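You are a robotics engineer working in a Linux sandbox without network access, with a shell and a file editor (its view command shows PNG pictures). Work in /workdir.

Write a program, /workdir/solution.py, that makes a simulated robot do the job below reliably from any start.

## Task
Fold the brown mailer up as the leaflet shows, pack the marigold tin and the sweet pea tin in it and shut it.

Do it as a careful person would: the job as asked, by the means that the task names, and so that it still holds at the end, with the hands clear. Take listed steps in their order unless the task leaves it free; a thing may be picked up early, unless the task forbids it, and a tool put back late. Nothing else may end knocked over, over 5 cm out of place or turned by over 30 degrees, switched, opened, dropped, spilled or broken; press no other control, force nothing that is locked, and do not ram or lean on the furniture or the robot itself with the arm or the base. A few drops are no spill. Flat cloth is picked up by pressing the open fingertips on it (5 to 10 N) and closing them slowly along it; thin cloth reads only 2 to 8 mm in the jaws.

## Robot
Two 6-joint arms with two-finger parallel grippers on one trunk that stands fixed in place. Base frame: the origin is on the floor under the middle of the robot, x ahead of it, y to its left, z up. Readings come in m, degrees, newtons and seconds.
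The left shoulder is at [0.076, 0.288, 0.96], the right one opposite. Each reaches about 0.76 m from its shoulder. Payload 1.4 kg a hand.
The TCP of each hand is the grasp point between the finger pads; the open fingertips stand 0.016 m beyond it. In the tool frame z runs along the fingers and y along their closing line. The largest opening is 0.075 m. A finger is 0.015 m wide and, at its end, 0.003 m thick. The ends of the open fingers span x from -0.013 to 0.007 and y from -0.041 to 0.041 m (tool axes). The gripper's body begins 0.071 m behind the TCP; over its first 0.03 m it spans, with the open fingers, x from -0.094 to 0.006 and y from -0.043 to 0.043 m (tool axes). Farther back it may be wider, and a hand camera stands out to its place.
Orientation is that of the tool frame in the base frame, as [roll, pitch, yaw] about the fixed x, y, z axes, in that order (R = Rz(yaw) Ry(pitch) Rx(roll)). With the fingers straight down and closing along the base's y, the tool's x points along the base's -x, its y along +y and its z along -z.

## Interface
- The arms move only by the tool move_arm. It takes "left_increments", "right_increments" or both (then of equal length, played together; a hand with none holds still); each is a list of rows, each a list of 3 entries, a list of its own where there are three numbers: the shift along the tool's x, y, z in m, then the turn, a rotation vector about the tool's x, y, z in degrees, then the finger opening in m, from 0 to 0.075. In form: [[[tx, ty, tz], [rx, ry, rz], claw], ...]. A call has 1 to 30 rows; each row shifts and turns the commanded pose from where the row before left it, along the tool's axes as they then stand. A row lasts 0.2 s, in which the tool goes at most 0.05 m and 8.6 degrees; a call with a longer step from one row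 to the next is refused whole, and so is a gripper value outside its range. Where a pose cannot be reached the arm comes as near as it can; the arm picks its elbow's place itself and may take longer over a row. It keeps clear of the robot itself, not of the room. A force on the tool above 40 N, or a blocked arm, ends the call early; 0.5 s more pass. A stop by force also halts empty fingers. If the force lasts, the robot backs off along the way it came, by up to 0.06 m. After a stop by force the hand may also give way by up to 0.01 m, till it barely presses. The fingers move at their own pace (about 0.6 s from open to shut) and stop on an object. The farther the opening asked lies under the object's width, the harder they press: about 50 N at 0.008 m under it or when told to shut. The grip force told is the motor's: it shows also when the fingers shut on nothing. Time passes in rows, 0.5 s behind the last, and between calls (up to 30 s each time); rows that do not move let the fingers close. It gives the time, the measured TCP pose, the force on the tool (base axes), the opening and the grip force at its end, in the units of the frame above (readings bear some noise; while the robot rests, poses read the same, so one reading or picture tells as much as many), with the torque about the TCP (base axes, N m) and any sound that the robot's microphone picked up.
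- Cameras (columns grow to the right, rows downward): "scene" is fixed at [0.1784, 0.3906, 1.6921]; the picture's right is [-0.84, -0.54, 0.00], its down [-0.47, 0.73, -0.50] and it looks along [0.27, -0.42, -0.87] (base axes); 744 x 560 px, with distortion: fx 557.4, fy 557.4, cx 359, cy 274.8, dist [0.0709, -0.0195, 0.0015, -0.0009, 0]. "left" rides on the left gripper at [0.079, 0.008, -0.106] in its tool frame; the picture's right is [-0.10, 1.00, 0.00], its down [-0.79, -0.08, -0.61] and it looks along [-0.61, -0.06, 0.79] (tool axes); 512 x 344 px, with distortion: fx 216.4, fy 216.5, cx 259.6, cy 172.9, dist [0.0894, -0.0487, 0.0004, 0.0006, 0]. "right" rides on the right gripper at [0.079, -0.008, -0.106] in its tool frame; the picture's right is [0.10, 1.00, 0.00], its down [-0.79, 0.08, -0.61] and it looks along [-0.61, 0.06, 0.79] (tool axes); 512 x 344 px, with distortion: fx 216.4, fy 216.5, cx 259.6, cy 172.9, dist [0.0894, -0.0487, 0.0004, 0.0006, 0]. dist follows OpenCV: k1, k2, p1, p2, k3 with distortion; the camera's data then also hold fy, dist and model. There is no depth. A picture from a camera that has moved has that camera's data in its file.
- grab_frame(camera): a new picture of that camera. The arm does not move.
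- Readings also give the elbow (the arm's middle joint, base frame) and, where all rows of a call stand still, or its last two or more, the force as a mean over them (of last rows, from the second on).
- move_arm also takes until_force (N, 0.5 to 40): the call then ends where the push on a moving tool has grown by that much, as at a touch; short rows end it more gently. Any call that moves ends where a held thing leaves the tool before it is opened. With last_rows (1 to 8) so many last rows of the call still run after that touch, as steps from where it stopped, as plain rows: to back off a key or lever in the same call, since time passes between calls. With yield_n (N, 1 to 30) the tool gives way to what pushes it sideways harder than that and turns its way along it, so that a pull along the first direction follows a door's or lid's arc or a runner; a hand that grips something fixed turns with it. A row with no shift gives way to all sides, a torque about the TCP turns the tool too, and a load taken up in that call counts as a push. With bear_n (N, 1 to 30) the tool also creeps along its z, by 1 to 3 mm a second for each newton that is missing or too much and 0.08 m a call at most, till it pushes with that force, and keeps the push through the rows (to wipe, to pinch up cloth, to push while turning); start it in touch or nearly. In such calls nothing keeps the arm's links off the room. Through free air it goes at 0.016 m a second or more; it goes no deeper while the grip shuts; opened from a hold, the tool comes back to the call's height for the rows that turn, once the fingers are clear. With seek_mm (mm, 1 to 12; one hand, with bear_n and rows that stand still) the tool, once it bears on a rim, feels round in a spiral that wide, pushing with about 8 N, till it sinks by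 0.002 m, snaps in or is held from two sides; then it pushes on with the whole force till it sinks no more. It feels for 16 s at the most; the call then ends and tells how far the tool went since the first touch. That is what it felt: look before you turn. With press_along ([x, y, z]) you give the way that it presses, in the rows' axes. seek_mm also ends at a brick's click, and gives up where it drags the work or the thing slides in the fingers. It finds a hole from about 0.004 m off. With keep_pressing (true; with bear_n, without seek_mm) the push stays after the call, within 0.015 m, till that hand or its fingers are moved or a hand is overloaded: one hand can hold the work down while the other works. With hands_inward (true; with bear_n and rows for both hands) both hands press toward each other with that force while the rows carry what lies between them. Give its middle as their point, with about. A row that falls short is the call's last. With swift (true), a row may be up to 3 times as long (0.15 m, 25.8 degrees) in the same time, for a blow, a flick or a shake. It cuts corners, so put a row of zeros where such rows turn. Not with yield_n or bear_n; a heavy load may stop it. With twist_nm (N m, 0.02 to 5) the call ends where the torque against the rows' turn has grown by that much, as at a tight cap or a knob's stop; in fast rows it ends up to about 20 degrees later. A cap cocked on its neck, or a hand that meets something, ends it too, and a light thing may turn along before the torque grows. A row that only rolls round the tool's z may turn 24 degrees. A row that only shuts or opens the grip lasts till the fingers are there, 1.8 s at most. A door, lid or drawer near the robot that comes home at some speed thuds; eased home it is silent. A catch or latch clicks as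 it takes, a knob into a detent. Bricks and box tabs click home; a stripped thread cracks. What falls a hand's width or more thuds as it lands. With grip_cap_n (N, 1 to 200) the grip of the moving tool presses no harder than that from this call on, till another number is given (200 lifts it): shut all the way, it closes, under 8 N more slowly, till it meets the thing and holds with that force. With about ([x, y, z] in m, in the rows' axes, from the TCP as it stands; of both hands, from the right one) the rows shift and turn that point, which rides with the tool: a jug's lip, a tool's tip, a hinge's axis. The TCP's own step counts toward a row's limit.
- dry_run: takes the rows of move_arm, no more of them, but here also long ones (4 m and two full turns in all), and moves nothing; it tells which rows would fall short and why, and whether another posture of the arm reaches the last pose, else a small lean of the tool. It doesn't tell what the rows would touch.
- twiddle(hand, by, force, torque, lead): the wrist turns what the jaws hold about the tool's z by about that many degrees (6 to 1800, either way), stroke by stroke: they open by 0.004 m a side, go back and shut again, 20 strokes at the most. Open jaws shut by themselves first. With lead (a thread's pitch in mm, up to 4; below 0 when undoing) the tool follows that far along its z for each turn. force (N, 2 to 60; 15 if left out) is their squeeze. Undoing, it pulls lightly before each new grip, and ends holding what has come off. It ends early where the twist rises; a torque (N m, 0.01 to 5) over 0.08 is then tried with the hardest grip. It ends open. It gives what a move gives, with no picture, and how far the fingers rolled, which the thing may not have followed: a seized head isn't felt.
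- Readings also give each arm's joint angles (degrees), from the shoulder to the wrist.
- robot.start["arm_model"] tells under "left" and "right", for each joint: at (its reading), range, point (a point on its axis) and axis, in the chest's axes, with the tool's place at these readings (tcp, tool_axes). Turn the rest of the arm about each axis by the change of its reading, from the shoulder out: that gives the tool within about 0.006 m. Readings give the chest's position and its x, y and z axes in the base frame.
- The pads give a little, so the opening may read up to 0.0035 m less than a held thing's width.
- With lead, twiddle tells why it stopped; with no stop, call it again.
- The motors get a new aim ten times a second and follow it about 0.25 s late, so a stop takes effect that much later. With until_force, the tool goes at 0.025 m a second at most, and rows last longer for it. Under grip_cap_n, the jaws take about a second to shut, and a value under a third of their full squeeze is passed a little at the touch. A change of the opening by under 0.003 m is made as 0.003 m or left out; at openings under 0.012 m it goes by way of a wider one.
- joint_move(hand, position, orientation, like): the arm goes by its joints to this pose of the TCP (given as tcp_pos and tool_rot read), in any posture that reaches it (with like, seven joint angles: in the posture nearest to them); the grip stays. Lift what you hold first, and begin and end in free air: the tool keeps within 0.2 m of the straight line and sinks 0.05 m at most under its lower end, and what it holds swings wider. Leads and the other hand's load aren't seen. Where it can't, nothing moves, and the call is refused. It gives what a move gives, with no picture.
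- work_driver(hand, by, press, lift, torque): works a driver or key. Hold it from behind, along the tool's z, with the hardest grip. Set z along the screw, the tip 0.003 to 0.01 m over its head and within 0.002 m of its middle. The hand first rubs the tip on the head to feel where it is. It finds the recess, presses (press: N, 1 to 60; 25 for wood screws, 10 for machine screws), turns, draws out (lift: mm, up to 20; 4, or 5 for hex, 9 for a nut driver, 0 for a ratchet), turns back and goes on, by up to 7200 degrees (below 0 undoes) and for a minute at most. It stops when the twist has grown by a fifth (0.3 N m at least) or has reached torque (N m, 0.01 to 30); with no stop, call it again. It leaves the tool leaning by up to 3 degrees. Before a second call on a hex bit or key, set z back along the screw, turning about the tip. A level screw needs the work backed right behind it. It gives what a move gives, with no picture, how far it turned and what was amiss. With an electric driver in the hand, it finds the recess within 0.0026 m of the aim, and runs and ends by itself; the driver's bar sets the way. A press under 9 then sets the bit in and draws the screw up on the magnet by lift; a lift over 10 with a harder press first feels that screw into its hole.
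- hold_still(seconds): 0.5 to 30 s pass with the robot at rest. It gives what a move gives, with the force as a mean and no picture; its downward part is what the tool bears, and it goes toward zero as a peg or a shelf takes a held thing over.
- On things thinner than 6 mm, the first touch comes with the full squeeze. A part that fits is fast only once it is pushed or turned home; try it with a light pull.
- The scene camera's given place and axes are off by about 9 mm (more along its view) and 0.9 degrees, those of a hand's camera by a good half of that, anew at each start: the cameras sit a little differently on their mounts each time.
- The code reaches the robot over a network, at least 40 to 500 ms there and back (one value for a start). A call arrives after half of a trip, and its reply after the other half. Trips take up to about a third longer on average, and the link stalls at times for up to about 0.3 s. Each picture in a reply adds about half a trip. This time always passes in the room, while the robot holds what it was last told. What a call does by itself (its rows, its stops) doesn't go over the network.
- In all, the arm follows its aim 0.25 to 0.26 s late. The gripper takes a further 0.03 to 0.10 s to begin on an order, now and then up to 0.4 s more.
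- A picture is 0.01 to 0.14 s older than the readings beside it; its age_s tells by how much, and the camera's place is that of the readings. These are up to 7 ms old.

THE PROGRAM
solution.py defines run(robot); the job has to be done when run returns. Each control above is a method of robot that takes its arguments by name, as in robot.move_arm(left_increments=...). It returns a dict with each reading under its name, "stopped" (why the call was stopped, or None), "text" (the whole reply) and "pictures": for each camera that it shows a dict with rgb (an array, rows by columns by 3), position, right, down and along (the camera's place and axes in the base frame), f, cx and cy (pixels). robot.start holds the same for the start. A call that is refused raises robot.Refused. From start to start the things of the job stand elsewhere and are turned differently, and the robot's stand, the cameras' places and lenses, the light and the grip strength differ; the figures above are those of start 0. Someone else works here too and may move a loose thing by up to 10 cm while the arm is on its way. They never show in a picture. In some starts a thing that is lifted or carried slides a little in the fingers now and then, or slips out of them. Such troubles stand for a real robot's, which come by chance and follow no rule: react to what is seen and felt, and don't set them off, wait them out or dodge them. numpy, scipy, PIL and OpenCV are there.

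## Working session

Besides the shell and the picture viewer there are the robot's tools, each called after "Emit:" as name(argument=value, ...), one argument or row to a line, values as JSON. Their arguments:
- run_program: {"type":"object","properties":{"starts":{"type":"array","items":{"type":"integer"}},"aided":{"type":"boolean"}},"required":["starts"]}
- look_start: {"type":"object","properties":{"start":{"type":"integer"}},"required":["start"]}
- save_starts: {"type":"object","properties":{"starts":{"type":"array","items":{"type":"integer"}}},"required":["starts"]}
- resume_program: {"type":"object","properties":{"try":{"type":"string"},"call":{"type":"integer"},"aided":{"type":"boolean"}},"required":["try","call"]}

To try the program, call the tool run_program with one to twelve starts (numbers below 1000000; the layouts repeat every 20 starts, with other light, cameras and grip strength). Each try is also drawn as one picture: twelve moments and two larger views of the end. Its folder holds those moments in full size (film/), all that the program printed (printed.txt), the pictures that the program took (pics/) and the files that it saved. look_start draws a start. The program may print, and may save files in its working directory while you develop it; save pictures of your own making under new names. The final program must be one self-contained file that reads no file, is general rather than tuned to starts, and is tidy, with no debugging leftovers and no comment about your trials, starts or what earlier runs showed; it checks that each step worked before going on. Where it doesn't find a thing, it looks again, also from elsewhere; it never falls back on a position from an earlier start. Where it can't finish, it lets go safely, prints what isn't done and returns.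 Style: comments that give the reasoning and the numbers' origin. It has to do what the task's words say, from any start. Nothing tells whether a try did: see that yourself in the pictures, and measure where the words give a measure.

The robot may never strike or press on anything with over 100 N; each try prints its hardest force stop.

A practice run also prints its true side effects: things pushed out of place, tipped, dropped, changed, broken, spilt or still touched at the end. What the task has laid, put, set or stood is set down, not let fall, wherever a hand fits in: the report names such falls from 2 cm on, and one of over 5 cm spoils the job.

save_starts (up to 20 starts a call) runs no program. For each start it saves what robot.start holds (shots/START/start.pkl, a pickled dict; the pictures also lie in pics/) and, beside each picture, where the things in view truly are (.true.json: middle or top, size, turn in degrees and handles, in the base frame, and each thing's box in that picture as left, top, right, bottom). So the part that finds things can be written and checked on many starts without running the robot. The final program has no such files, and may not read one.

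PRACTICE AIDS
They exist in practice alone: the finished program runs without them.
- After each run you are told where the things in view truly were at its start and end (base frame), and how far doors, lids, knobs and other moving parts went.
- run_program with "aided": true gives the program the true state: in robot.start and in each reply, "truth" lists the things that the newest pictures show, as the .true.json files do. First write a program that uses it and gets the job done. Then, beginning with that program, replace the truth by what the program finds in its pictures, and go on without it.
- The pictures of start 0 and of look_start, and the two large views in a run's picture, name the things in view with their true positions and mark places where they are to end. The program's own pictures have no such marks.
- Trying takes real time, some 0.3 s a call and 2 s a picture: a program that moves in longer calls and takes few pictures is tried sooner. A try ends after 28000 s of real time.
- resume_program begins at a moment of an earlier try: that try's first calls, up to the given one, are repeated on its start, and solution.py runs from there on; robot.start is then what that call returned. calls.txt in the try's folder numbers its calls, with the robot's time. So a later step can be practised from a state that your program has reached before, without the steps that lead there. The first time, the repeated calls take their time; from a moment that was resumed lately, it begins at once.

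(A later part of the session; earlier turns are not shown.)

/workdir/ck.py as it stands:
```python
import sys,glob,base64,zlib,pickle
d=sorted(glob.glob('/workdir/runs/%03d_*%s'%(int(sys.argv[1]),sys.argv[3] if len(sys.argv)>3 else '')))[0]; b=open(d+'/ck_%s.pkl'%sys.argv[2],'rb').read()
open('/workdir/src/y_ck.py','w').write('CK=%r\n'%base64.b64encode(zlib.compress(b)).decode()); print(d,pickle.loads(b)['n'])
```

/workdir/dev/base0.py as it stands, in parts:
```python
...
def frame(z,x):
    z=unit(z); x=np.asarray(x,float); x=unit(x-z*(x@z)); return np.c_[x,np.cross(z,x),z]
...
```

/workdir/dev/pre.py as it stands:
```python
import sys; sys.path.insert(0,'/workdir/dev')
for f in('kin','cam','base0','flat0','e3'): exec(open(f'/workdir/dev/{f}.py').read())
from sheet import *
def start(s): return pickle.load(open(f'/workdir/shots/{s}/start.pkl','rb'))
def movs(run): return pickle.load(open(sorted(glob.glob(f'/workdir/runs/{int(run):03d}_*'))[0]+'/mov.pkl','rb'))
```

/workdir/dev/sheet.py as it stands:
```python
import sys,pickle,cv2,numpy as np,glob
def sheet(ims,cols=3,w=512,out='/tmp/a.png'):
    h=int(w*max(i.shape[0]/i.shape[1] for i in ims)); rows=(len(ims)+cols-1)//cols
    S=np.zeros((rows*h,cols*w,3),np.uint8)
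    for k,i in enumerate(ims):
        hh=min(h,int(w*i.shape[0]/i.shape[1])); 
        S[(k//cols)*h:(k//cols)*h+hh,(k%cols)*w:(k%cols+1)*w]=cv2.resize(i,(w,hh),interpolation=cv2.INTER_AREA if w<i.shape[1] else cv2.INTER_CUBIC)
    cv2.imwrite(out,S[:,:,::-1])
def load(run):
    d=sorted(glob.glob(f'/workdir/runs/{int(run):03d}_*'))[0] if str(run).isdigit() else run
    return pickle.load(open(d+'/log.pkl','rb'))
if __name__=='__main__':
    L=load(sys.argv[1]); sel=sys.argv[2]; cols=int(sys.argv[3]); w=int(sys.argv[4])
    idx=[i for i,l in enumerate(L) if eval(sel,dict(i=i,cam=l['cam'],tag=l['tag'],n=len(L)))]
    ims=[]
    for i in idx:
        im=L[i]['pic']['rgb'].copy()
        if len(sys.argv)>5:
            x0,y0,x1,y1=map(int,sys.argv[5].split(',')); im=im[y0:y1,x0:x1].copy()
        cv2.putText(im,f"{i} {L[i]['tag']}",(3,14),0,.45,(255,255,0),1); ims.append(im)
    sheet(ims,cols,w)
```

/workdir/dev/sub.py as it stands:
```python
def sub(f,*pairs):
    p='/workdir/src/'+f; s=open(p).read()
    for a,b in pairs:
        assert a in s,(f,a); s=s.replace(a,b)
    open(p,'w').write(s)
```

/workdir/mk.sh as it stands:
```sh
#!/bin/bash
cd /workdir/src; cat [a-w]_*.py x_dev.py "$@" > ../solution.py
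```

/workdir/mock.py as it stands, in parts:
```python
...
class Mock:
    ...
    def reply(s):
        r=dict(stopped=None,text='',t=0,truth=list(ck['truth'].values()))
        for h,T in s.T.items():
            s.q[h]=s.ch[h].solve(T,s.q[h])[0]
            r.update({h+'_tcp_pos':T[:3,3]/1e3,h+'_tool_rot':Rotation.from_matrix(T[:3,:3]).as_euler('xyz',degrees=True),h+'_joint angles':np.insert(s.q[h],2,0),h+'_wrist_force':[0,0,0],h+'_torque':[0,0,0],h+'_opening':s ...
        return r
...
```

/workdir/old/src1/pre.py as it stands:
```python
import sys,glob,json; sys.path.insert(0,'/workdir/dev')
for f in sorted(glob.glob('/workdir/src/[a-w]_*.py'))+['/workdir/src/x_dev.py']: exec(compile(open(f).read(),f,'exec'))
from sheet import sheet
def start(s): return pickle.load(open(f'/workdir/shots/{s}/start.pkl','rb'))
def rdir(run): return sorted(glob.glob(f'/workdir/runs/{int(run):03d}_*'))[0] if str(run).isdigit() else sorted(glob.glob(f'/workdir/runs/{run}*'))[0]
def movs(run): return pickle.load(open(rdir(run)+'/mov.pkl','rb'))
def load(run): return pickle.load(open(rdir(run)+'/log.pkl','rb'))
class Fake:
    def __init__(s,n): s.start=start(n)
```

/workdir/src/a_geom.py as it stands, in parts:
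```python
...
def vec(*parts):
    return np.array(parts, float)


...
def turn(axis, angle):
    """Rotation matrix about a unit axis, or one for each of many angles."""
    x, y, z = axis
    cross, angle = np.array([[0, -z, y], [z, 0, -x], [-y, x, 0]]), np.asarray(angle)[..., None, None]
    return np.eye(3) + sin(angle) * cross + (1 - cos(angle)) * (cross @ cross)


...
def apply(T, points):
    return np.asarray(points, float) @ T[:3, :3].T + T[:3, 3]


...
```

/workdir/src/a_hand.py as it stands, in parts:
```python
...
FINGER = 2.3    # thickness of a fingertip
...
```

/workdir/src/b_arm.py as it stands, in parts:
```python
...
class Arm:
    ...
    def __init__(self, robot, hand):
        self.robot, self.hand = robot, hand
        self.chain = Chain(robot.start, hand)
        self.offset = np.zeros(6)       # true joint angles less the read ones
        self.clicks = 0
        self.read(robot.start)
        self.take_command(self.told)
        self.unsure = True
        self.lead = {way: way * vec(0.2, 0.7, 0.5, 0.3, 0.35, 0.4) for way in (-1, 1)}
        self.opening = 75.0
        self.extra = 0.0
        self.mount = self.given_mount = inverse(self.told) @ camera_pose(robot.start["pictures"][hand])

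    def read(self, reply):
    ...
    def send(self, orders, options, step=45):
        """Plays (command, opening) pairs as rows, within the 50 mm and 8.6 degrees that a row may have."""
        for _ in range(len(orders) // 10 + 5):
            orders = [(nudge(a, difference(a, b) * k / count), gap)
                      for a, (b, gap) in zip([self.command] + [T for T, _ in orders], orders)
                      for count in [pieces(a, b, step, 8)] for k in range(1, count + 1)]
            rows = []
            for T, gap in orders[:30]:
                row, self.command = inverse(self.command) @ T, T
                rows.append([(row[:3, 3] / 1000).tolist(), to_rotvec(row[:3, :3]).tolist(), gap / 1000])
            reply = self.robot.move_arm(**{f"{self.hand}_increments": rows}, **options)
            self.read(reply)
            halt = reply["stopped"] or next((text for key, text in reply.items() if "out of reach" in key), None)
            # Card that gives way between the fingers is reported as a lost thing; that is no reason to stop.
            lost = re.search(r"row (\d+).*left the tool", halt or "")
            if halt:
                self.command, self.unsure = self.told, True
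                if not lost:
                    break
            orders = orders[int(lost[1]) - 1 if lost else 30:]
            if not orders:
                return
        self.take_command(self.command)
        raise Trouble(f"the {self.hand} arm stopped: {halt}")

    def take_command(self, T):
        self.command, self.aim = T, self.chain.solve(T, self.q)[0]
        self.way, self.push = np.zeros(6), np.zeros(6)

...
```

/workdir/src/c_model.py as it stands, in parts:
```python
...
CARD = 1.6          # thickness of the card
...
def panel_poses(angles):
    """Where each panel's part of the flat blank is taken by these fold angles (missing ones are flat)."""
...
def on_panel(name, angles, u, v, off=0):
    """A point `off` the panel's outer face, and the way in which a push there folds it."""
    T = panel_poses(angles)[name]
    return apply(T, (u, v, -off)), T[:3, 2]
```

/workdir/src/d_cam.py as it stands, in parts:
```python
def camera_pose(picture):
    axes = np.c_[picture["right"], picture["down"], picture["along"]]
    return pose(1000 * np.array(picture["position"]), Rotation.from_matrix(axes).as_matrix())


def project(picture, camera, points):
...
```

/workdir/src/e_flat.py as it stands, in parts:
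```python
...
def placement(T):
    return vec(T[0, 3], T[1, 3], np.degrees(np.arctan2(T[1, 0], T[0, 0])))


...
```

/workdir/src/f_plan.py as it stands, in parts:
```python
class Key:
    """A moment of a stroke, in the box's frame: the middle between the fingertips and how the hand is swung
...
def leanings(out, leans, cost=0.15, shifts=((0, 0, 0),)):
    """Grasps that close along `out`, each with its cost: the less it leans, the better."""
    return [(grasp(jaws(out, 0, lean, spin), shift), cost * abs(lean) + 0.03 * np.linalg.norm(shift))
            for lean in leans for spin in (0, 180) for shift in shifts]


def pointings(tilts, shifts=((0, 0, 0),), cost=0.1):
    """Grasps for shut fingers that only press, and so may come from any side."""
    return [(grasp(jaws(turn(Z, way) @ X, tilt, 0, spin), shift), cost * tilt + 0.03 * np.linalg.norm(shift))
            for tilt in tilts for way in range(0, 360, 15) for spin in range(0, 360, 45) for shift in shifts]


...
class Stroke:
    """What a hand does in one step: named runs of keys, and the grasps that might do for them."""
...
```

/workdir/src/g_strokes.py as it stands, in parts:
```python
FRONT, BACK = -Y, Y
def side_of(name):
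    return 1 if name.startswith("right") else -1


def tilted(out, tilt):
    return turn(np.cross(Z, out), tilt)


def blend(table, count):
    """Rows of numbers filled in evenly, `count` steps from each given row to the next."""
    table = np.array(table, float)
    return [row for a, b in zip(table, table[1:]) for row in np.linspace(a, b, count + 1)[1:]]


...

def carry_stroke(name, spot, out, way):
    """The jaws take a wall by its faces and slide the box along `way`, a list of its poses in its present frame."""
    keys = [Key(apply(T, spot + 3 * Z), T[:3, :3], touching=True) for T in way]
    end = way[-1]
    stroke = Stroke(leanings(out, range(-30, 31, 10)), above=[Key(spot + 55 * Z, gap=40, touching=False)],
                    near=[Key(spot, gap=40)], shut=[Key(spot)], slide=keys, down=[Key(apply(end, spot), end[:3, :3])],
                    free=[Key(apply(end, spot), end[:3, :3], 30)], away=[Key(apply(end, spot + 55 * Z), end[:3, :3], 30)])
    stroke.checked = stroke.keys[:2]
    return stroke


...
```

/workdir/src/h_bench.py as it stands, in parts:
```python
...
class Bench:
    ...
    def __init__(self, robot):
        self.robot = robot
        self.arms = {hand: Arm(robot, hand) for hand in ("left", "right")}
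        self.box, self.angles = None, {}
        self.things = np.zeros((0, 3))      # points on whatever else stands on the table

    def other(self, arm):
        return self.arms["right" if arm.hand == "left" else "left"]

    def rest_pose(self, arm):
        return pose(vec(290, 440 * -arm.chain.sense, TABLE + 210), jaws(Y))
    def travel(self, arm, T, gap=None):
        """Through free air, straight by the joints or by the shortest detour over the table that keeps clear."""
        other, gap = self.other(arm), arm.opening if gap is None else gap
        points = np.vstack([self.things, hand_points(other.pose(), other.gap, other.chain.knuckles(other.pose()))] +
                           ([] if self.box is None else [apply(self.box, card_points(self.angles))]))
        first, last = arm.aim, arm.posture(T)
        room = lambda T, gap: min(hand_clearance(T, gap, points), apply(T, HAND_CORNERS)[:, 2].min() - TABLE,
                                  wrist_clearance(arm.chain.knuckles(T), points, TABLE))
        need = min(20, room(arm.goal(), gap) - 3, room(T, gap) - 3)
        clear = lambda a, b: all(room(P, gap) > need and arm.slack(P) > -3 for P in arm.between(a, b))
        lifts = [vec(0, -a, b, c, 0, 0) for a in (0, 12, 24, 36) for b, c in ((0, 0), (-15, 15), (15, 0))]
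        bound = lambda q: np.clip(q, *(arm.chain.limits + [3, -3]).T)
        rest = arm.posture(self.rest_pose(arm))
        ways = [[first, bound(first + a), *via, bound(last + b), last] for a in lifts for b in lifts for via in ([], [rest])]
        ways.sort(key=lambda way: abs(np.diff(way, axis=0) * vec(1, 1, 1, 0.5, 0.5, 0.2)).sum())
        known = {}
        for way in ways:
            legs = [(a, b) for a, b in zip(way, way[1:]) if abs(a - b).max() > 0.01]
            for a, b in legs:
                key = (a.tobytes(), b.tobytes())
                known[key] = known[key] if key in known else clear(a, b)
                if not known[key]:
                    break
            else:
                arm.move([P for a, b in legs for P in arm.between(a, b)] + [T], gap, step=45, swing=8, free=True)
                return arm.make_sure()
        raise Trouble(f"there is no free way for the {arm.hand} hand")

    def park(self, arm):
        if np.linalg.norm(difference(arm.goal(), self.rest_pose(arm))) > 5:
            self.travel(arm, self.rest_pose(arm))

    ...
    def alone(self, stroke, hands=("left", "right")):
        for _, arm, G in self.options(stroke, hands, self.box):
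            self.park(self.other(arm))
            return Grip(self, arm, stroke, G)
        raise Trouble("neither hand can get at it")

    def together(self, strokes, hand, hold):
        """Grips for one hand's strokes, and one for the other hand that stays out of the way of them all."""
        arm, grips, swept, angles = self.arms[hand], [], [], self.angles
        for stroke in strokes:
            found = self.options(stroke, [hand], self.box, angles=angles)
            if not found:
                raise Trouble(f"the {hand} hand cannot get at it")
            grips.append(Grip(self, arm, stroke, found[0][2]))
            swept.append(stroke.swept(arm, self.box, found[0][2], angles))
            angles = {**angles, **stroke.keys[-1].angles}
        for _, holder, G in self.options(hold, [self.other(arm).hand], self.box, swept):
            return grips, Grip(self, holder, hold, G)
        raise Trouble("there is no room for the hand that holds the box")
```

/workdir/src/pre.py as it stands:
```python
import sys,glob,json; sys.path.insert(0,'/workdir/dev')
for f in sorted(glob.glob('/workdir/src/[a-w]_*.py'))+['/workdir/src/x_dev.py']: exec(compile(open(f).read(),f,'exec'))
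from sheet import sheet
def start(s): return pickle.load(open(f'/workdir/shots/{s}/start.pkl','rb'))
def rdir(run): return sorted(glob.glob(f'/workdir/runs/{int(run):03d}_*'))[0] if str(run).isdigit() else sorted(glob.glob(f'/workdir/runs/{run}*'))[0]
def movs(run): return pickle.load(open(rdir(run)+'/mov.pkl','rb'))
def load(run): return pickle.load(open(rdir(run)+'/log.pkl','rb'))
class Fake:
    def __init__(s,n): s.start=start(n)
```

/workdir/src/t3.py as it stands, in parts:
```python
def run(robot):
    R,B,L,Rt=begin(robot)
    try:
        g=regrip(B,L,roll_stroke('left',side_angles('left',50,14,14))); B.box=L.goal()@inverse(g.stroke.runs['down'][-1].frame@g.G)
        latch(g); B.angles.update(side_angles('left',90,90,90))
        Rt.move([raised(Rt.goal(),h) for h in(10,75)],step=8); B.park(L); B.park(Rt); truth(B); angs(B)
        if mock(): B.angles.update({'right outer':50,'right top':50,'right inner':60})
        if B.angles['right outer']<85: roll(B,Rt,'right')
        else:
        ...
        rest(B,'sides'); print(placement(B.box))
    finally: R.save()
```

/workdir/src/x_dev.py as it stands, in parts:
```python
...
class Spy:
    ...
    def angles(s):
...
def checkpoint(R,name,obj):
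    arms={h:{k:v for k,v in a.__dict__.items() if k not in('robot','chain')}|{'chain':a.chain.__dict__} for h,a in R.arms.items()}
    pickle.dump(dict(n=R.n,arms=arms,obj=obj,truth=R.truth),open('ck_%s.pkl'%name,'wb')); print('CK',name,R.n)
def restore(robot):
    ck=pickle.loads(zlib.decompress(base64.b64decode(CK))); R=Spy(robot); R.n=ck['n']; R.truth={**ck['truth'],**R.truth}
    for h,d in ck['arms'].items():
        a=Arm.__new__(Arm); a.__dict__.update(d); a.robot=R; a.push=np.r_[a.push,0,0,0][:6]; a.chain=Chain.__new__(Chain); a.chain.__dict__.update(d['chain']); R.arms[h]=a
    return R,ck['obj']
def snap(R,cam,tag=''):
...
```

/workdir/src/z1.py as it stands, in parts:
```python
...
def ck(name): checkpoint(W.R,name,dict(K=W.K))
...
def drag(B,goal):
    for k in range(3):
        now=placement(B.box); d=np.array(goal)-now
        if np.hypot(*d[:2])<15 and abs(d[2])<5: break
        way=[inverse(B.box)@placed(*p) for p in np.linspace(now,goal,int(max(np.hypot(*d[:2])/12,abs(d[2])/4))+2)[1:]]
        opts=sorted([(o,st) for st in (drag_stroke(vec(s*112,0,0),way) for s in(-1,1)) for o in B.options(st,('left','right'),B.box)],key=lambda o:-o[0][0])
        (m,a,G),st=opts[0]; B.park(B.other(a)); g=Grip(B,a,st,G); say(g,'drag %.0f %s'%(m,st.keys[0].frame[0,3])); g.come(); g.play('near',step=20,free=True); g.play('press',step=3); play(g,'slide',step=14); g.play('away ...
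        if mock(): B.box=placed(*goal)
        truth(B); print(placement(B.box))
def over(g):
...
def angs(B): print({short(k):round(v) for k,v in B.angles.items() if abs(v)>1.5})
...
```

```bash
cd /workdir; python3 - <<'E'
exec(open('/workdir/src/pre.py').read())
for m in movs(61):
    r=m['r']; print(m['n'],m['name'],m['hand'],m['kw'],r['t'],np.array(r['right_tcp_pos'])*1e3,m['cmd']['right'][:3,3],r['stopped'],{k:v for k,v in r.items() if not k.startswith(('left_','right_','chest')) and k not in('t','stopped')},r['right_joint angles'])
E
tail -28 runs/061*/calls.txt
```

```text
319 move_arm ['left'] {} 719.2 [334.  124.6 769. ] [293.8  51.6 692.6] stopped in row 5 (left hand): the held thing left the tool; the commanded pose is now the measured one {"left joints allow a turn about the tool's z of": [70.0, -100.0], 'stopped in row 5 (left hand)': 'the held thing left the tool; the commanded pose is now the measured one'} [53.5, 43.4, 0.0, 103.1, -2.0, 90.8, 52.2]
320 move_arm ['left'] {} 720.1 [333.2 124.1 768.4] [293.8  51.6 692.6] None {"left joints allow a turn about the tool's z of": [70.0, -110.0]} [53.5, 43.4, 0.0, 103.1, -1.7, 90.7, 52.2]
321 move_arm ['left'] {'grip_cap_n': 4} 721.5 [333.1 124.1 768.5] [293.8  51.6 692.6] None {"left joints allow a turn about the tool's z of": [70.0, -110.0]} [53.5, 43.4, 0.0, 103.1, -1.7, 90.7, 52.2]
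322 hold_still [] {'seconds': 0.7} 722.9 [333.1 124.2 768.5] [293.8  51.6 692.6] None {} [53.5, 43.4, 0.0, 103.1, -1.7, 90.7, 52.2]
323 move_arm ['left'] {} 725.3 [333.  123.7 768.1] [293.8  51.6 692.6] None {"left joints allow a turn about the tool's z of": [60.0, -110.0]} [53.5, 43.4, 0.0, 103.1, -1.6, 90.8, 52.2]
324 move_arm ['left'] {} 726.4 [332.9 123.6 768.1] [293.8  51.6 692.6] None {"left joints allow a turn about the tool's z of": [60.0, -110.0], 'heard': 'click, click'} [53.5, 43.4, 0.0, 103.1, -1.6, 90.8, 52.2]
325 move_arm ['left'] {} 728.8 [333.  123.7 768.1] [293.8  51.6 692.6] None {"left joints allow a turn about the tool's z of": [70.0, -110.0]} [53.5, 43.4, 0.0, 103.1, -1.6, 90.8, 52.2]
326 move_arm ['left'] {'grip_cap_n': 200} 729.9 [333.  123.7 768.1] [293.8  51.6 692.6] None {"left joints allow a turn about the tool's z of": [70.0, -110.0]} [53.5, 43.4, 0.0, 103.1, -1.6, 90.8, 52.2]
327 move_arm ['left'] {} 732.4 [333.  123.6 768. ] [293.8  51.6 692.6] None {"left joints allow a turn about the tool's z of": [140.0, -110.0]} [53.5, 43.4, 0.0, 103.1, -1.6, 90.8, 52.2]
328 move_arm ['right'] {} 737.7 [358.6 152.6 932.6] [343.9 128.9 849.9] None {"right joints allow a turn about the tool's z of": [60.0, -170.0]} [52.8, 25.3, 0.0, 102.5, -1.4, 89.7, 53.7]
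329 move_arm ['left'] {} 742.3 [358.7 152.5 932.6] [343.9 128.9 849.9] None {"left joints allow a turn about the tool's z of": [90.0, -160.0]} [52.7, 25.3, 0.0, 102.5, -1.4, 89.7, 53.7]
330 joint_move [] {'hand': 'left', 'position': [0.2782625598494111, 0.4442823220735611, 0.9483071165821827], 'orientation': [-177.5038140747312, -1.695018405795653, -179.5366979119181], 'like': [-29.68898764797896, 8.850980113541027, 0.0, 102.59280882083344, 71.25204445837869, 88.65184030638592, -29.194303827028296]} 743.2 [358.7 152.4 932.7] [343.9 128.9 849.9] None {} [52.7, 25.3, 0.0, 102.5, -1.4, 89.7, 53.7]
331 move_arm ['right'] {} 749.0 [ 319.7 -418.5  884.5] [ 308.  -431.1  951. ] None {"right joints allow a turn about the tool's z of": [160.0, -90.0]} [-31.0, 12.0, 0.0, 113.5, 51.6, 71.3, -30.5]
333 move_arm ['right'] {} 755.2 [352.8  99.6 910.4] [335.5  73.5 834.2] None {"right joints allow a turn about the tool's z of": [60.0, -180.0]} [53.1, 28.2, 0.0, 89.6, 30.5, 100.0, 53.4]
334 move_arm ['right'] {} 757.3 [358.4 111.8 858.3] [331.2  69.5 777.6] None {"right joints allow a turn about the tool's z of": [60.0, -170.0]} [53.7, 35.5, 0.0, 89.8, 24.3, 100.9, 52.9]
335 move_arm ['right'] {} 759.5 [352.7 116.5 871.5] [330.8  80.1 801.2] None {"right joints allow a turn about the tool's z of": [60.0, -180.0]} [54.7, 33.7, 0.0, 90.2, 24.7, 101.5, 54.6]
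336 move_arm ['right'] {'grip_cap_n': 4} 760.5 [352.5 116.4 871.4] [330.8  80.1 801.2] None {"right joints allow a turn about the tool's z of": [60.0, -180.0]} [54.7, 33.7, 0.0, 90.2, 24.7, 101.5, 54.7]
337 hold_still [] {'seconds': 0.7} 762.0 [352.6 116.4 871.5] [330.8  80.1 801.2] None {} [54.7, 33.7, 0.0, 90.2, 24.7, 101.5, 54.7]
338 move_arm ['right'] {} 764.3 [339.  101.2 821.2] [307.6  48.2 749.1] None {"right joints allow a turn about the tool's z of": [60.0, -180.0]} [54.9, 39.2, 0.0, 90.3, 26.8, 101.3, 54.5]
339 move_arm ['right'] {} 765.6 [333.6  95.3 802.9] [299.3  37.1 733.9] None {"right joints allow a turn about the tool's z of": [60.0, -180.0]} [54.9, 41.5, 0.0, 90.0, 27.7, 101.1, 54.2]
340 move_arm ['right'] {} 767.9 [350.6 115.  845.1] [326.8  74.  777.6] None {"right joints allow a turn about the tool's z of": [60.0, -180.0]} [54.8, 37.2, 0.0, 89.7, 24.4, 101.5, 54.6]
341 move_arm ['right'] {'grip_cap_n': 200} 769.0 [350.9 115.4 845.3] [326.8  74.  777.6] None {"right joints allow a turn about the tool's z of": [60.0, -180.0]} [54.8, 37.2, 0.0, 89.7, 24.1, 101.5, 54.5]
342 move_arm ['right'] {} 772.0 [343.6 101.5 914. ] [329.8  78.2 849.5] None {"right joints allow a turn about the tool's z of": [60.0, -180.0]} [54.5, 27.3, 0.0, 89.9, 31.4, 101.5, 54.5]
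343 move_arm ['right'] {} 777.7 [ 320.1 -418.6  893.8] [ 309.5 -429.5  960. ] None {"right joints allow a turn about the tool's z of": [160.0, -90.0]} [-30.3, 10.2, 0.0, 113.1, 52.3, 72.7, -29.4]
317 714.1 s move_arm
318 716.8 s move_arm
319 719.2 s move_arm
320 720.1 s move_arm
321 721.5 s move_arm
322 722.9 s hold_still
323 725.3 s move_arm
324 726.4 s move_arm
325 728.8 s move_arm
326 729.9 s move_arm
327 732.4 s move_arm
328 737.7 s move_arm
329 742.3 s move_arm
330 743.2 s joint_move
331 749.0 s move_arm
332 749.2 s grab_frame
333 755.2 s move_arm
334 757.3 s move_arm
335 759.5 s move_arm
336 760.5 s move_arm
337 762.0 s hold_still
338 764.3 s move_arm
339 765.6 s move_arm
340 767.9 s move_arm
341 769.0 s move_arm
342 772.0 s move_arm
343 777.7 s move_arm
344 777.9 s grab_frame
```

```bash
cd /workdir; python3 - <<'E'
exec(open('/workdir/src/pre.py').read())
for run in (56,58,61):
  for m in movs(run)[-14 if run==56 else 0:][:16]:
    r=m['r']; print(run,m['n'],m['name'],m['hand'],np.array(r['right_tcp_pos'])*1e3,r['right_wrist_force'],(r['stopped'] or '')[:50])
E
cat mock.py | head -60
```

```text
56 312 move_arm ['left'] [331.4 118.7 761.5] [-1.6, -0.9, 18.3] 
56 313 move_arm ['left'] [331.4 118.7 761.5] [-1.9, -1.8, 18.9] 
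56 314 move_arm ['left'] [331.4 118.7 761.5] [-1.4, -1.2, 17.5] 
56 315 move_arm ['left'] [331.5 118.7 761.5] [-1.2, -1.1, 17.0] 
56 316 move_arm ['left'] [331.5 118.7 761.5] [-1.8, -1.3, 18.9] 
56 317 move_arm ['left'] [331.5 118.7 761.5] [-0.7, -1.7, 18.8] 
56 318 move_arm ['left'] [331.5 118.7 761.5] [-1.3, -1.7, 17.5] 
56 319 move_arm ['left'] [331.6 118.8 761.5] [-0.9, -1.2, 16.6] 
56 320 move_arm ['left'] [331.7 118.8 761.5] [-0.5, -1.9, 17.4] 
56 321 move_arm ['left'] [331.5 118.8 761.5] [-1.3, -1.6, 18.1] 
56 322 move_arm ['left'] [331.5 118.8 761.5] [-0.6, -2.0, 17.4] 
56 323 move_arm ['right'] [339.3 125.2 837.9] [0.0, -0.8, -2.1] 
56 324 move_arm ['right'] [ 306.1 -433.   948.9] [4.5, 0.0, 0.4] 
56 325 move_arm ['left'] [ 306.1 -433.   948.8] [2.8, 0.0, 0.7] 
58 303 move_arm ['left'] [331.5 118.5 761.6] [-1.6, -1.6, 17.7] 
58 304 move_arm ['left'] [331.5 118.5 761.6] [-1.4, -1.5, 18.3] 
58 305 move_arm ['left'] [331.5 118.5 761.6] [-1.6, -1.6, 17.3] 
58 306 move_arm ['left'] [331.5 118.5 761.6] [-0.8, -1.9, 17.5] 
58 307 move_arm ['left'] [331.5 118.5 761.6] [-1.7, -1.6, 18.9] 
58 308 move_arm ['left'] [331.5 118.5 761.6] [-1.7, -2.6, 17.7] 
58 309 move_arm ['left'] [331.5 118.5 761.6] [-1.2, -0.1, 16.9] 
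58 310 move_arm ['left'] [331.5 118.6 761.6] [-1.8, -0.8, 18.1] 
58 311 move_arm ['left'] [331.5 118.6 761.7] [-1.1, -1.4, 17.4] 
58 312 move_arm ['left'] [331.5 118.6 761.7] [-1.3, -1.2, 17.9] 
58 313 move_arm ['left'] [331.5 118.6 761.6] [-0.5, -1.5, 17.0] 
58 315 move_arm ['left'] [331.5 118.6 761.7] [-1.0, -1.9, 17.7] 
58 316 move_arm ['left'] [331.5 118.6 761.6] [-1.1, -1.7, 17.7] 
58 317 move_arm ['left'] [331.5 118.7 761.7] [-1.3, -1.3, 16.9] 
58 318 move_arm ['left'] [331.5 118.7 761.6] [-1.1, -1.3, 16.8] 
58 319 move_arm ['left'] [331.5 118.7 761.6] [-1.4, -2.0, 17.4] 
61 319 move_arm ['left'] [334.  124.6 769. ] [-1.4, 0.0, 0.8] stopped in row 5 (left hand): the held thing left 
61 320 move_arm ['left'] [333.2 124.1 768.4] [-0.9, -1.9, 1.7] 
61 321 move_arm ['left'] [333.1 124.1 768.5] [-0.4, -1.3, 1.3] 
61 322 hold_still [] [333.1 124.2 768.5] [-2.0, -0.8, 2.0] 
61 323 move_arm ['left'] [333.  123.7 768.1] [-1.2, -1.3, 0.5] 
61 324 move_arm ['left'] [332.9 123.6 768.1] [-0.4, -1.2, 1.4] 
61 325 move_arm ['left'] [333.  123.7 768.1] [0.2, -0.9, 2.5] 
61 326 move_arm ['left'] [333.  123.7 768.1] [-0.7, -1.0, 1.0] 
61 327 move_arm ['left'] [333.  123.6 768. ] [-0.4, -0.8, 0.8] 
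61 328 move_arm ['right'] [358.6 152.6 932.6] [1.6, 2.1, -1.3] 
61 329 move_arm ['left'] [358.7 152.5 932.6] [0.8, 2.3, -1.3] 
61 330 joint_move [] [358.7 152.4 932.7] [0.5, 2.4, -1.0] 
61 331 move_arm ['right'] [ 319.7 -418.5  884.5] [0.2, 1.2, 1.2] 
61 333 move_arm ['right'] [352.8  99.6 910.4] [-2.4, -3.2, -0.4] 
61 334 move_arm ['right'] [358.4 111.8 858.3] [-0.7, -0.8, 1.6] 
61 335 move_arm ['right'] [352.7 116.5 871.5] [1.8, 3.2, 0.4] 
# kinematic stand-in: catches Python errors and unreachable poses before a real try
import sys,os,pickle,runpy,io,contextlib,numpy as np
from scipy.spatial.transform import Rotation
g=runpy.run_path('/workdir/solution.py'); ck=pickle.loads(g['zlib'].decompress(g['base64'].b64decode(g['CK'])))
st=pickle.load(open('/workdir/shots/17/start.pkl','rb'))
class Mock:
    mock=True; Refused=Exception
    def __init__(s):
        s.T={h:d['command'].copy() for h,d in ck['arms'].items()}; s.q={h:d['q'].copy() for h,d in ck['arms'].items()}; s.op={h:d['opening']/1e3 for h,d in ck['arms'].items()}
        s.ch={}
        for h,d in ck['arms'].items(): c=g['Chain'].__new__(g['Chain']); c.__dict__.update(d['chain']); s.ch[h]=c
        s.start=s.reply()
    def reply(s):
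        r=dict(stopped=None,text='',t=0,truth=list(ck['truth'].values()))
        for h,T in s.T.items():
            s.q[h]=s.ch[h].solve(T,s.q[h])[0]
            r.update({h+'_tcp_pos':T[:3,3]/1e3,h+'_tool_rot':Rotation.from_matrix(T[:3,:3]).as_euler('xyz',degrees=True),h+'_joint angles':np.insert(s.q[h],2,0),h+'_wrist_force':[0,0,0],h+'_torque':[0,0,0],h+'_opening':s.op[h],h+'_grasp_force':0})
        return r
    def move_arm(s,**kw):
        for h in s.T:
            for t,r,o in kw.get(h+'_increments',[]):
                assert np.linalg.norm(t)<=.05 and np.linalg.norm(r)<=8.6 and 0<=o<=.075,(t,r,o)
                s.T[h]=s.T[h]@g['pose'](np.array(t)*1e3,g['from_rotvec'](r)); s.op[h]=o; s.q[h]=s.ch[h].solve(s.T[h],s.q[h])[0]
        return s.reply()
    def joint_move(s,hand,position,orientation,**kw):
        s.T[hand]=g['pose'](np.array(position)*1e3,Rotation.from_euler('xyz',orientation,degrees=True).as_matrix()); return s.reply()
    def hold_still(s,**kw): return s.reply()
    def dry_run(s,**kw): return {}
    def grab_frame(s,camera): return dict(pictures={camera:st['pictures'][camera]},truth=list(ck['truth'].values()))
os.makedirs('/tmp/mock',exist_ok=True); os.chdir('/tmp/mock'); b=io.StringIO()
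g['Arm'].settle=lambda s,tolerance=0:None; g['Arm'].learn=lambda s,b:None
try:
    with contextlib.redirect_stdout(b): g['run'](Mock())
    print('mock ok', [l for l in b.getvalue().split('\n') if l and not l[0].isdigit()][:30])
except BaseException:
    print(b.getvalue()[-300:]); import traceback; e=sys.exc_info(); print([(f.name,f.line[:110]) for f in traceback.extract_tb(e[2])][1:3],repr(e[1]))
```

```bash
cd /workdir; python3 - <<'E'
exec(open('/workdir/dev/sub.py').read())
sub('b_arm.py',("""            if halt:
                self.command, self.unsure = self.told, True
                if not lost:""","""            if reply["stopped"]:
                self.partner.recover(reply)
            if halt:
                self.command, self.unsure = self.told, True
                if not lost:"""),
("""    def take_command(self, T):""","""    def recover(self, reply):
        \"\"\"A stop of the other arm also sets this one's command to where it is, which ends a push; so push anew.\"\"\"
        self.read(reply)
        wanted, self.command, self.unsure = self.command, self.told, True
        if self.push.any():
            self.send([(wanted, self.opening)], {}, 15)
        else:
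            self.take_command(self.told)

    def take_command(self, T):"""),
("""        self.clicks = 0
""","""        self.clicks, self.partner = 0, None
"""))
sub('h_bench.py',("""        self.box, self.angles = None, {}
""","""        self.arms["left"].partner, self.arms["right"].partner = self.arms["right"], self.arms["left"]
        self.box, self.angles = None, {}
"""),("""    def other(self, arm):
        return self.arms["right" if arm.hand == "left" else "left"]

""",""),("other, gap = self.other(arm),","other, gap = arm.partner,"),("self.park(self.other(arm))","self.park(arm.partner)"),("[self.other(arm).hand]","[arm.partner.hand]"))
sub('x_dev.py',("if k not in('robot','chain')}","if k not in('robot','chain','partner')}"),("    return R,ck['obj']","    R.arms['left'].partner=R.arms['right']; R.arms['right'].partner=R.arms['left']\n    return R,ck['obj']"))
sub('z1.py',("B.other(a)","a.partner"))
E
grep -n "other(" src/*.py; ./mk.sh y_ck.py z1.py t3.py; python3 mock.py | tail -3
```

```text
mock ok ["{'f': 90, 'b': 90, 'l': -7, 't': 7, 'lo': 90, 'lt': 90, 'li': 90, 'lfe': 90, 'lbe': 90, 'ro': 90, 'rt': 73, 'ri': 104, 'rfe': 89, 'rbe': 89}", 'roll right up [-0.0, -0.31, 0.95] x [0.0, -1.0, -0.3] at [  0. -20.   2.]', "{'f': 90, 'b': 90, 'l': -7, 't': 7, 'lo': 90, 'lt': 90, 'li': 90, 'lfe': 90, 'lbe': 90, 'ro': 90, 'rt': 90, 'ri': 90, 'rfe': 90, 'rbe': 90}", 'CK sides 342', '[373.5 129.2 -90. ]']
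```

Emit:
resume_program(
  try="058_start17",
  call=318,
  aided=true,
)

```text
start 17: the program ran to its end; ended at 777 s after 24 calls; force stops 0; side effects: none; picture: runs/062_start17/film.png
truly, at the start (base frame, m): brown mailer middle [0.356, 0.076, 0.741], turned -77.0 degrees; marigold tin middle [0.4, -0.254, 0.764], turned -82.0 degrees; brown mailer inside top [0.36, 0.076, 0.742], turned -77.0 degrees; sweet pea tin middle [0.49, -0.235, 0.764], turned -74.0 degrees; brown mailer front wall middle [0.279, 0.058, 0.741], turned to 0.0 degrees (shut 90.0, open 0.0); brown mailer left front ear middle [0.256, 0.162, 0.741], turned to -0.0 degrees (shut 90.0, open 0.0); brown mailer left outer wall middle [0.331, 0.185, 0.741], turned to -0.0 degrees (shut 90.0, open 0.0); brown mailer left wall top middle [0.324, 0.212, 0.741], turned to 0.0 degrees (shut 90.0, open 0.0); brown mailer back wall middle [0.434, 0.094, 0.741], turned to -0.0 degrees (shut 90.0, open 0.0); brown mailer left back ear middle [0.408, 0.197, 0.741], turned to 0.0 degrees (shut 90.0, open 0.0); brown mailer right front ear middle [0.304, -0.046, 0.741], turned to -0.0 degrees (shut 90.0, open 0.0); brown mailer right outer wall middle [0.381, -0.034, 0.741], turned to -0.0 degrees (shut 90.0, open 0.0); brown mailer left inner wall middle [0.318, 0.239, 0.741], turned to 0.0 degrees (shut 90.0, open 0.0); seed tin board middle [0.445, -0.244, 0.745], turned -78.0 degrees; brown mailer right wall top middle [0.388, -0.061, 0.741], turned to 0.0 degrees (shut 90.0, open 0.0); brown mailer right back ear middle [0.456, -0.011, 0.741], turned to 0.0 degrees (shut 90.0, open 0.0)
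truly, at the end (base frame, m): brown mailer middle [0.36, 0.138, 0.741], turned -86.0 degrees; marigold tin middle [0.4, -0.254, 0.764], turned -82.0 degrees; sweet pea tin middle [0.49, -0.235, 0.764], turned -74.0 degrees; brown mailer left lid wing middle [0.416, 0.239, 0.847], turned to 0.0 degrees (shut 90.0, open 0.0); brown mailer left wall top middle [0.354, 0.222, 0.793], turned to 88.6 degrees (shut 90.0, open 0.0); brown mailer left front ear middle [0.324, 0.22, 0.766], turned to 89.5 degrees (shut 90.0, open 0.0); brown mailer left outer wall middle [0.354, 0.224, 0.767], turned to 89.5 degrees (shut 90.0, open 0.0); brown mailer left inner wall middle [0.354, 0.22, 0.768], turned to 91.8 degrees (shut 90.0, open 0.0); seed tin board middle [0.445, -0.244, 0.745], turned -78.0 degrees; brown mailer left back ear middle [0.385, 0.224, 0.766], turned to 89.5 degrees (shut 90.0, open 0.0); brown mailer tuck flap middle [0.43, 0.143, 0.919], turned to 6.9 degrees (shut 90.0, open 0.0); brown mailer lid middle [0.422, 0.142, 0.845], turned to -7.5 degrees (shut 90.0, open 0.0); brown mailer front wall middle [0.306, 0.135, 0.767], turned to 89.0 degrees (shut 90.0, open 0.0); brown mailer back wall middle [0.413, 0.142, 0.767], turned to 89.0 degrees (shut 90.0, open 0.0); brown mailer right wall top middle [0.365, 0.055, 0.793], turned to 87.8 degrees (shut 90.0, open 0.0); brown mailer right front ear middle [0.334, 0.053, 0.766], turned to 89.5 degrees (shut 90.0, open 0.0)
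truly, parts that move: brown mailer front wall turns from 90 (shut) to 0 (open) degrees: 0 at the start, 0 to 89 on the way, 89 at the end; brown mailer left front ear turns from 90 (shut) to 0 (open) degrees: -0 at the start, -0 to 89.5 on the way, 89.5 at the end; brown mailer left outer wall turns from 90 (shut) to 0 (open) degrees: -0 at the start, -0 to 89.7 on the way, 89.5 at the end; brown mailer left wall top turns from 90 (shut) to 0 (open) degrees: 0 at the start, 0 to 92.6 on the way, 88.6 at the end; brown mailer back wall turns from 90 (shut) to 0 (open) degrees: -0 at the start, -0 to 89 on the way, 89 at the end; brown mailer left back ear turns from 90 (shut) to 0 (open) degrees: 0 at the start, 0 to 89.5 on the way, 89.5 at the end; brown mailer right front ear turns from 90 (shut) to 0 (open) degrees: -0 at the start, -0 to 89.9 on the way, 89.5 at the end; brown mailer right outer wall turns from 90 (shut) to 0 (open) degrees: -0 at the start, -0 to 90.5 on the way, 89.5 at the end
319 shut lag [2. 3. 5.] g6.0/21 F [ 2.  6. -9.] lt=72 li=108  
322 home lag [3. 6. 1.] g6.2/7 F [1. 1. 8.]  [-0. -2.  1.] 
SOUND 323 heard: click, click ['heard']
323 home lag [2. 7. 6.] g6.5/5 F [-0.  3.  9.] b=86 lt=89 li=92 [-0. -2.  1.]  click, click
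326 away lag [1. 0. 0.] g29.5/0 F [ 1. -0. -2.]  [-0. -2.  1.] 
{'f': 87, 'b': 87, 'l': -7, 't': 7, 'lo': 90, 'lt': 89, 'li': 92, 'lfe': 89, 'lbe': 89, 'ro': 90, 'rt': 73, 'ri': 104, 'rfe': 89, 'rbe': 89}
333 shut lag [-0.  7.  6.] g6.5/2 F [-0.  1. -1.] ri=107 [ 1. -5. -0.] 1
336 home lag [-5. 11. 10.] g6.5/6 F [-2.  0.  9.] rt=81 ri=99 [ 5. -8. -0.] 
SOUND 337 heard: click, click ['heard']
337 home lag [-7. 13. 18.] g6.7/7 F [ 1. -2. 10.] f=89 b=89 rt=88 ri=93 [ 5. -8. -0.]  click, click
340 away lag [3. 3. 3.] g30.5/0 F [-0. -0. -3.]  [ 5. -7. -0.] 
{'f': 89, 'b': 89, 'l': -8, 't': 7, 'lo': 90, 'lt': 89, 'li': 92, 'lfe': 90, 'lbe': 90, 'ro': 90, 'rt': 88, 'ri': 93, 'rfe': 90, 'rbe': 89}
CK sides 342
[364.3 124.6 -88.8]
```

```bash
cd /workdir; python3 ck.py 62 sides; python3 - <<'E'
exec(open('/workdir/dev/sub.py').read())
sub('g_strokes.py',("def carry_stroke(","""def wing_stroke(side, angles):
    \"\"\"The front one of two open fingers sweeps the wing round, low down so that the lid does not fold instead.
    Then the other finger is behind the lid, and the jaws fold the wing right over.\"\"\"
    name, sign, lid = f"{side} wing", side_of(side), angles["lid"]

    def key(fold, radius, gap, give=0, off=0, now=None, **more):
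        folds = {"back": 90, "lid": lid + give, name: fold}
        point, way = on_panel(name, folds, sign * (78 + radius), 145, 1.5 + off)
        force = (off == 0 and fold < 135) * way * (28 + 0.2 * fold) / radius
        return Key(point + (gap + FINGER) / 2 * BACK, gap=gap, force=force, angles={**folds, name: now or fold}, **more)

    rest = angles.get(name, 0)
    sweep = blend([(rest, 28, 44, 0), (max(rest, 35), 27, 44, 8), (95, 27, 44, 0), (125, 26, 38, 0)], 4)
    shut = [key(fold, 26, gap) for fold, gap in ((140, 21), (160, 12), (172, 6))]
    away = [key(rest, 28, 44, off=16, now=95, touching=False)]
    away = [Key(vec(sign * u, 40, w), gap=70, angles={name: 95}, touching=u < 120) for u, w in ((62, 92), (100, 105), (135, 135))]
    above = key(rest, 28, 44, off=18, touching=False)
    above.frame[:3, 3] += 40 * sign * X + 30 * Z
    return Stroke(leanings(BACK, range(-80, 81, 10), 0.05), above=[above], near=[key(rest, 28, 44, off=18, touching=False)],
                  sweep=[key(*row) for row in sweep], shut=shut, away=away)


def tuck_stroke(angles):
    \"\"\"The jaws take the tuck by its faces and bend it to 105 degrees. It must not go further: it is the tuck's
    spring against the front wall that keeps the lid shut.\"\"\"
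    def key(lid, tuck, radius=31, **more):
        folds = dict(back=90, lid=lid, tuck=tuck)
        T = panel_poses(folds)["tuck"]
        return Key(apply(T, (0, 209.8 + radius, CARD / 2)), T[:3, :3] @ turn(X, -90), angles=folds, **more)

    lid, tuck = angles["lid"], angles["tuck"]
    return Stroke(leanings(Y, range(-60, 61, 10), 0.05, [(u, 0, 0) for u in (-40, 0, 40)]),
                  above=[key(lid, tuck, 80, gap=55, touching=False)], near=[key(lid, tuck, gap=55)], shut=[key(lid, tuck)],
                  bend=[key(*row) for row in blend([(lid, tuck), (-18, 105)], 10)],
                  back=[key(*row) for row in blend([(-18, 105), (-10, 58)], 5)],
                  away=[key(-10, 58, r, gap=40, touching=r < 50) for r in (31, 80)])


def lid_stroke(angles, along):
    \"\"\"A fingertip on the tuck bends it in and, by friction, draws the lid down. The tuck's edge clears the front wall
    from a bend of 102 degrees on. Once it is inside, the fingertip goes on top and presses the lid home.\"\"\"
    def key(lid, tuck, off=0, **more):
        folds = dict(back=90, lid=lid, tuck=tuck)
        point, way = on_panel("tuck", folds, along, 237.8, FINGER + off)
        tilt = np.interp(lid + tuck, (50, 180), (10, 50))
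        return Key(point, tilted(FRONT, tilt), force=(off == 0) * way * np.clip(0.06 * (tuck - 55), 0, 3), angles=folds, **more)

    def on_top(lid, off=0, down=0, **more):
        folds = dict(back=90, lid=lid, tuck=180 - lid)
        return Key(on_panel("lid", folds, along, 195, off)[0], tilted(FRONT, 25), force=-down * Z, angles=folds, **more)

    lid, tuck = angles["lid"], angles["tuck"]
    draw = blend([(lid, tuck), (lid + 4, 90), (20, 108), (45, 110), (71, 110)], 4)
    return Stroke(leanings(FRONT, range(-60, 61, 10), 0.05), above=[key(lid, tuck, 40, touching=False)],
                  near=[key(lid, tuck, 12, touching=False)], draw=[key(*row) for row in draw],
                  round=[key(71, 105, 18), Key(vec(along, -65, 110), tilted(FRONT, 40), angles=dict(lid=71, tuck=105)), on_top(71, 15)],
                  press=[on_top(72), on_top(80, 0, 3), on_top(90, 0, 5)], away=[on_top(90, off) for off in (10, 60)])


def stop_stroke(along):
    \"\"\"Shut fingertips stand against the back wall, so that the box cannot slide away from a push on the tuck.\"\"\"
    key = lambda off, height, **more: Key(vec(along, 54.3 + off, height), **more)
    return Stroke(pointings(range(22, 78, 11)), above=[key(30, 70, touching=False)], near=[key(15, 35, touching=False)],
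                  press=[key(3, 35)], away=[key(15, 35, touching=False), key(30, 70, touching=False)])


def carry_stroke("""))
E
cat > /tmp/e.py <<'E'
exec(open('/workdir/src/zpre2.txt').read())
angs(B); print(placement(B.box))
A=dict(B.angles)
for s,a in(('left',L),('right',Rt)):
    print(s,'wing'); why(wing_stroke(s,A),a,n=2)
A.update({'left wing':95,'right wing':95})
for a in (L,Rt): print('tuck',a.hand); why(tuck_stroke(A),a,angles=A,n=2)
A.update(tuck=58,lid=-10)
for a in (L,Rt):
    for u in (-45,45): print('lid',a.hand,u); why(lid_stroke(A,u),a,angles=A,n=1); why(stop_stroke(u),a,angles=A,n=1)
E
python3 /tmp/e.py
```

```text
/workdir/runs/062_start17 342
{'f': 89, 'b': 89, 'l': -8, 't': 7, 'lo': 90, 'lt': 89, 'li': 92, 'lfe': 90, 'lbe': 90, 'ro': 90, 'rt': 88, 'ri': 93, 'rfe': 90, 'rbe': 89}
[364.3 124.6 -88.3]
left wing
up [-0.87, -0.0, 0.5] x [0.5, 0.0, 0.9] slack 5 at above0 [-21.  57.  76.  77.  35.  55.] [(-5, 'shut2'), (9, 'sweep2'), (13, 'near0')]
up [-0.77, -0.0, 0.64] x [0.6, 0.0, 0.8] slack 12 at above0 [-20.  50.  81.  69.  43.  63.] [(-6, 'shut2'), (8, 'sweep2'), (12, 'near0')]
right wing
up [0.98, -0.0, 0.17] x [0.2, 0.0, -1.0] slack 9 at above0 [ 15.  40. 108. -20.  16. -37.] [(-6, 'shut2'), (10, 'sweep2'), (14, 'sweep5')]
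up [0.94, -0.0, 0.34] x [0.3, 0.0, -0.9] slack 18 at above0 [ 17.  38. 100.   7.  25. -52.] [(-8, 'shut2'), (8, 'sweep2'), (10, 'near0')]
tuck left
up [-0.17, -0.0, 0.98] x [-1.0, 0.0, -0.2] slack -8 at bend9 [ 53.  41. 148. -94. 135. -87.] [(-3, 'back1'), (-3, 'back4'), (-3, 'bend0')]
up [-0.87, -0.0, 0.5] x [0.5, 0.0, 0.9] slack -8 at bend9 [ -9.  43. 145. -95.  23.  89.] [(-7, 'bend9'), (-3, 'back1'), (-3, 'back4')]
tuck right
up [0.87, -0.0, 0.5] x [0.5, 0.0, -0.9] slack 3 at bend9 [ 55.  49. 120. -78.  83. -88.] [(-3, 'back1'), (-3, 'back4'), (-3, 'bend0')]
up [0.77, -0.0, 0.64] x [0.6, 0.0, -0.8] slack 1 at above0 [ 43.  52.  36.  54.  55. -36.] [(-3, 'back1'), (-3, 'back4'), (-3, 'bend0')]
lid left -45
up [0.34, -0.0, 0.94] x [-0.9, -0.0, 0.3] slack -4 at round0 [ 64.  27. 136.  19. 142. -15.] [(11, 'draw15'), (12, 'draw0'), (13, 'draw12')]
up [-0.79, 0.21, 0.57] x [0.2, -0.8, 0.6] slack 10 at above0 [-3. 65. 65. 72. 38. 17.] [(-4, 'press0'), (10, 'table near0'), (10, 'table press0')]
lid left 45
up [-0.5, -0.0, 0.87] x [0.9, 0.0, 0.5] slack -4 at round0 [ 37.  35. 175. -86.  91. 114.] [(-5, 'draw15'), (3, 'draw12'), (8, 'press2')]
up [-0.0, -0.82, 0.57] x [1.0, -0.0, 0.0] slack -1 at press0 [ 40.  34. 147. -48. 123. 117.] [(-7, 'above0'), (-7, 'above0'), (-7, 'away1')]
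lid right -45
up [0.87, -0.0, 0.5] x [0.5, 0.0, -0.9] slack -4 at round0 [ 67.  44. 130. -65.  89. -53.] [(-8, 'press2'), (-6, 'draw15'), (0, 'draw12')]
up [0.24, -0.88, 0.41] x [-1.0, -0.3, -0.0] slack 1 at press0 [ 61.  57. 105. -40. 129. 111.] [(-8, 'above0'), (-8, 'above0'), (-8, 'away1')]
lid right 45
up [0.87, -0.0, 0.5] x [0.5, 0.0, -0.9] slack -1 at round0 [ 59.  39. 150. -80.  82. -56.] [(10, 'draw0'), (10, 'draw15'), (11, 'press2')]
up [0.94, 0.25, 0.22] x [0.3, -1.0, -0.0] slack 8 at above0 [25. 73. 59. 16. 15. 33.] [(7, 'press0'), (14, 'near0'), (15, 'table near0')]
```

```bash
cd /workdir; python3 - <<'E'
import json,glob,numpy as np
for s in range(20):
    T={}
    for f in glob.glob(f'shots/{s}/pics/*.true.json'):
        t=json.load(open(f)); 
        for x in (t if isinstance(t,list) else t.get('things',t)): T[x['name']]=x
    o=[]
    for n,x in T.items():
        if n.startswith('brown mailer '): continue
        o.append('%s(%d,%d%s)'%(n.split()[-1] if 'tin'!=n.split()[-1] else n[0],x['centre'][0]*1e3,x['centre'][1]*1e3,'' if n.endswith('tin') else ',%d'%x['yaw']))
    print(s,*sorted(o))
E
ls dev; ls start0
```

```text
0 m(531,-302) mailer(374,116,-60) s(469,-234)
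1 board(289,-80,-92) m(243,-78) mailer(205,174,-76) s(335,-82)
2 m(412,-43) mailer(290,258,-86) s(320,-50)
3 m(411,-240) mailer(391,160,-121) s(488,-190)
4 m(485,-129) mailer(360,143,-116) s(399,-95)
5 m(469,-187) mailer(336,158,-87) s(414,-113)
6 m(476,-135) mailer(439,224,-109) s(551,-83)
7 m(401,-98) mailer(374,243,-101) s(442,-181)
8 m(413,-230) mailer(313,146,-103) s(484,-171)
9 m(437,-232) mailer(310,165,-95) s(363,-178)
10 board(303,-193,-67) m(261,-211) mailer(247,114,-80) s(346,-175)
11 m(408,-251) mailer(338,143,-93) s(478,-191)
12 board(406,-272,-137) m(374,-239) mailer(324,-18,-109) s(437,-306)
13 board(375,-187,-43) m(344,-220) mailer(329,71,-116) s(407,-153)
14 m(340,-239) mailer(326,211,-87) s(402,-171)
15 m(423,-194) mailer(392,82,-122) s(508,-228)
16 m(487,-130) mailer(371,231,-61) s(396,-144)
17 board(445,-244,-78) m(400,-254) mailer(356,76,-77) s(490,-235)
18 board(378,-176,-126) m(341,-149) mailer(259,190,-73) s(415,-204)
19 board(557,-147,-3) m(554,-193) mailer(475,219,-94) s(559,-102)
base0.py
cam.py
e1.py
e2.py
e3.py
e3r.py
e4r.py
e5r.py
e6r.py
flat0.py
kin.py
pre.py
sheet.py
sub.py
pics
```

```bash
cd /workdir; python3 - <<'E'
exec(open('/workdir/src/pre.py').read())
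ims=[]
for s in range(20):
    p=start(s)['pictures']['scene']; C=camera_pose(p)
    y,x=np.meshgrid(np.arange(750,-650,-3.5),np.arange(950,-50,-3.5)); P=np.stack([x,y,x*0+740],-1)
    px=project(p,C,P).astype(np.float32); im=cv2.remap(p['rgb'],px[...,0],px[...,1],cv2.INTER_LINEAR)
    for b in(300,-300): cv2.circle(im,(int((750-b)/3.5),int((950-60)/3.5)),int(475/3.5),(255,0,0),1)
    cv2.putText(im,str(s),(3,18),0,.7,(255,255,0),2); ims.append(im)
sheet(ims,5,400)
E
```

```text
(no output)
```

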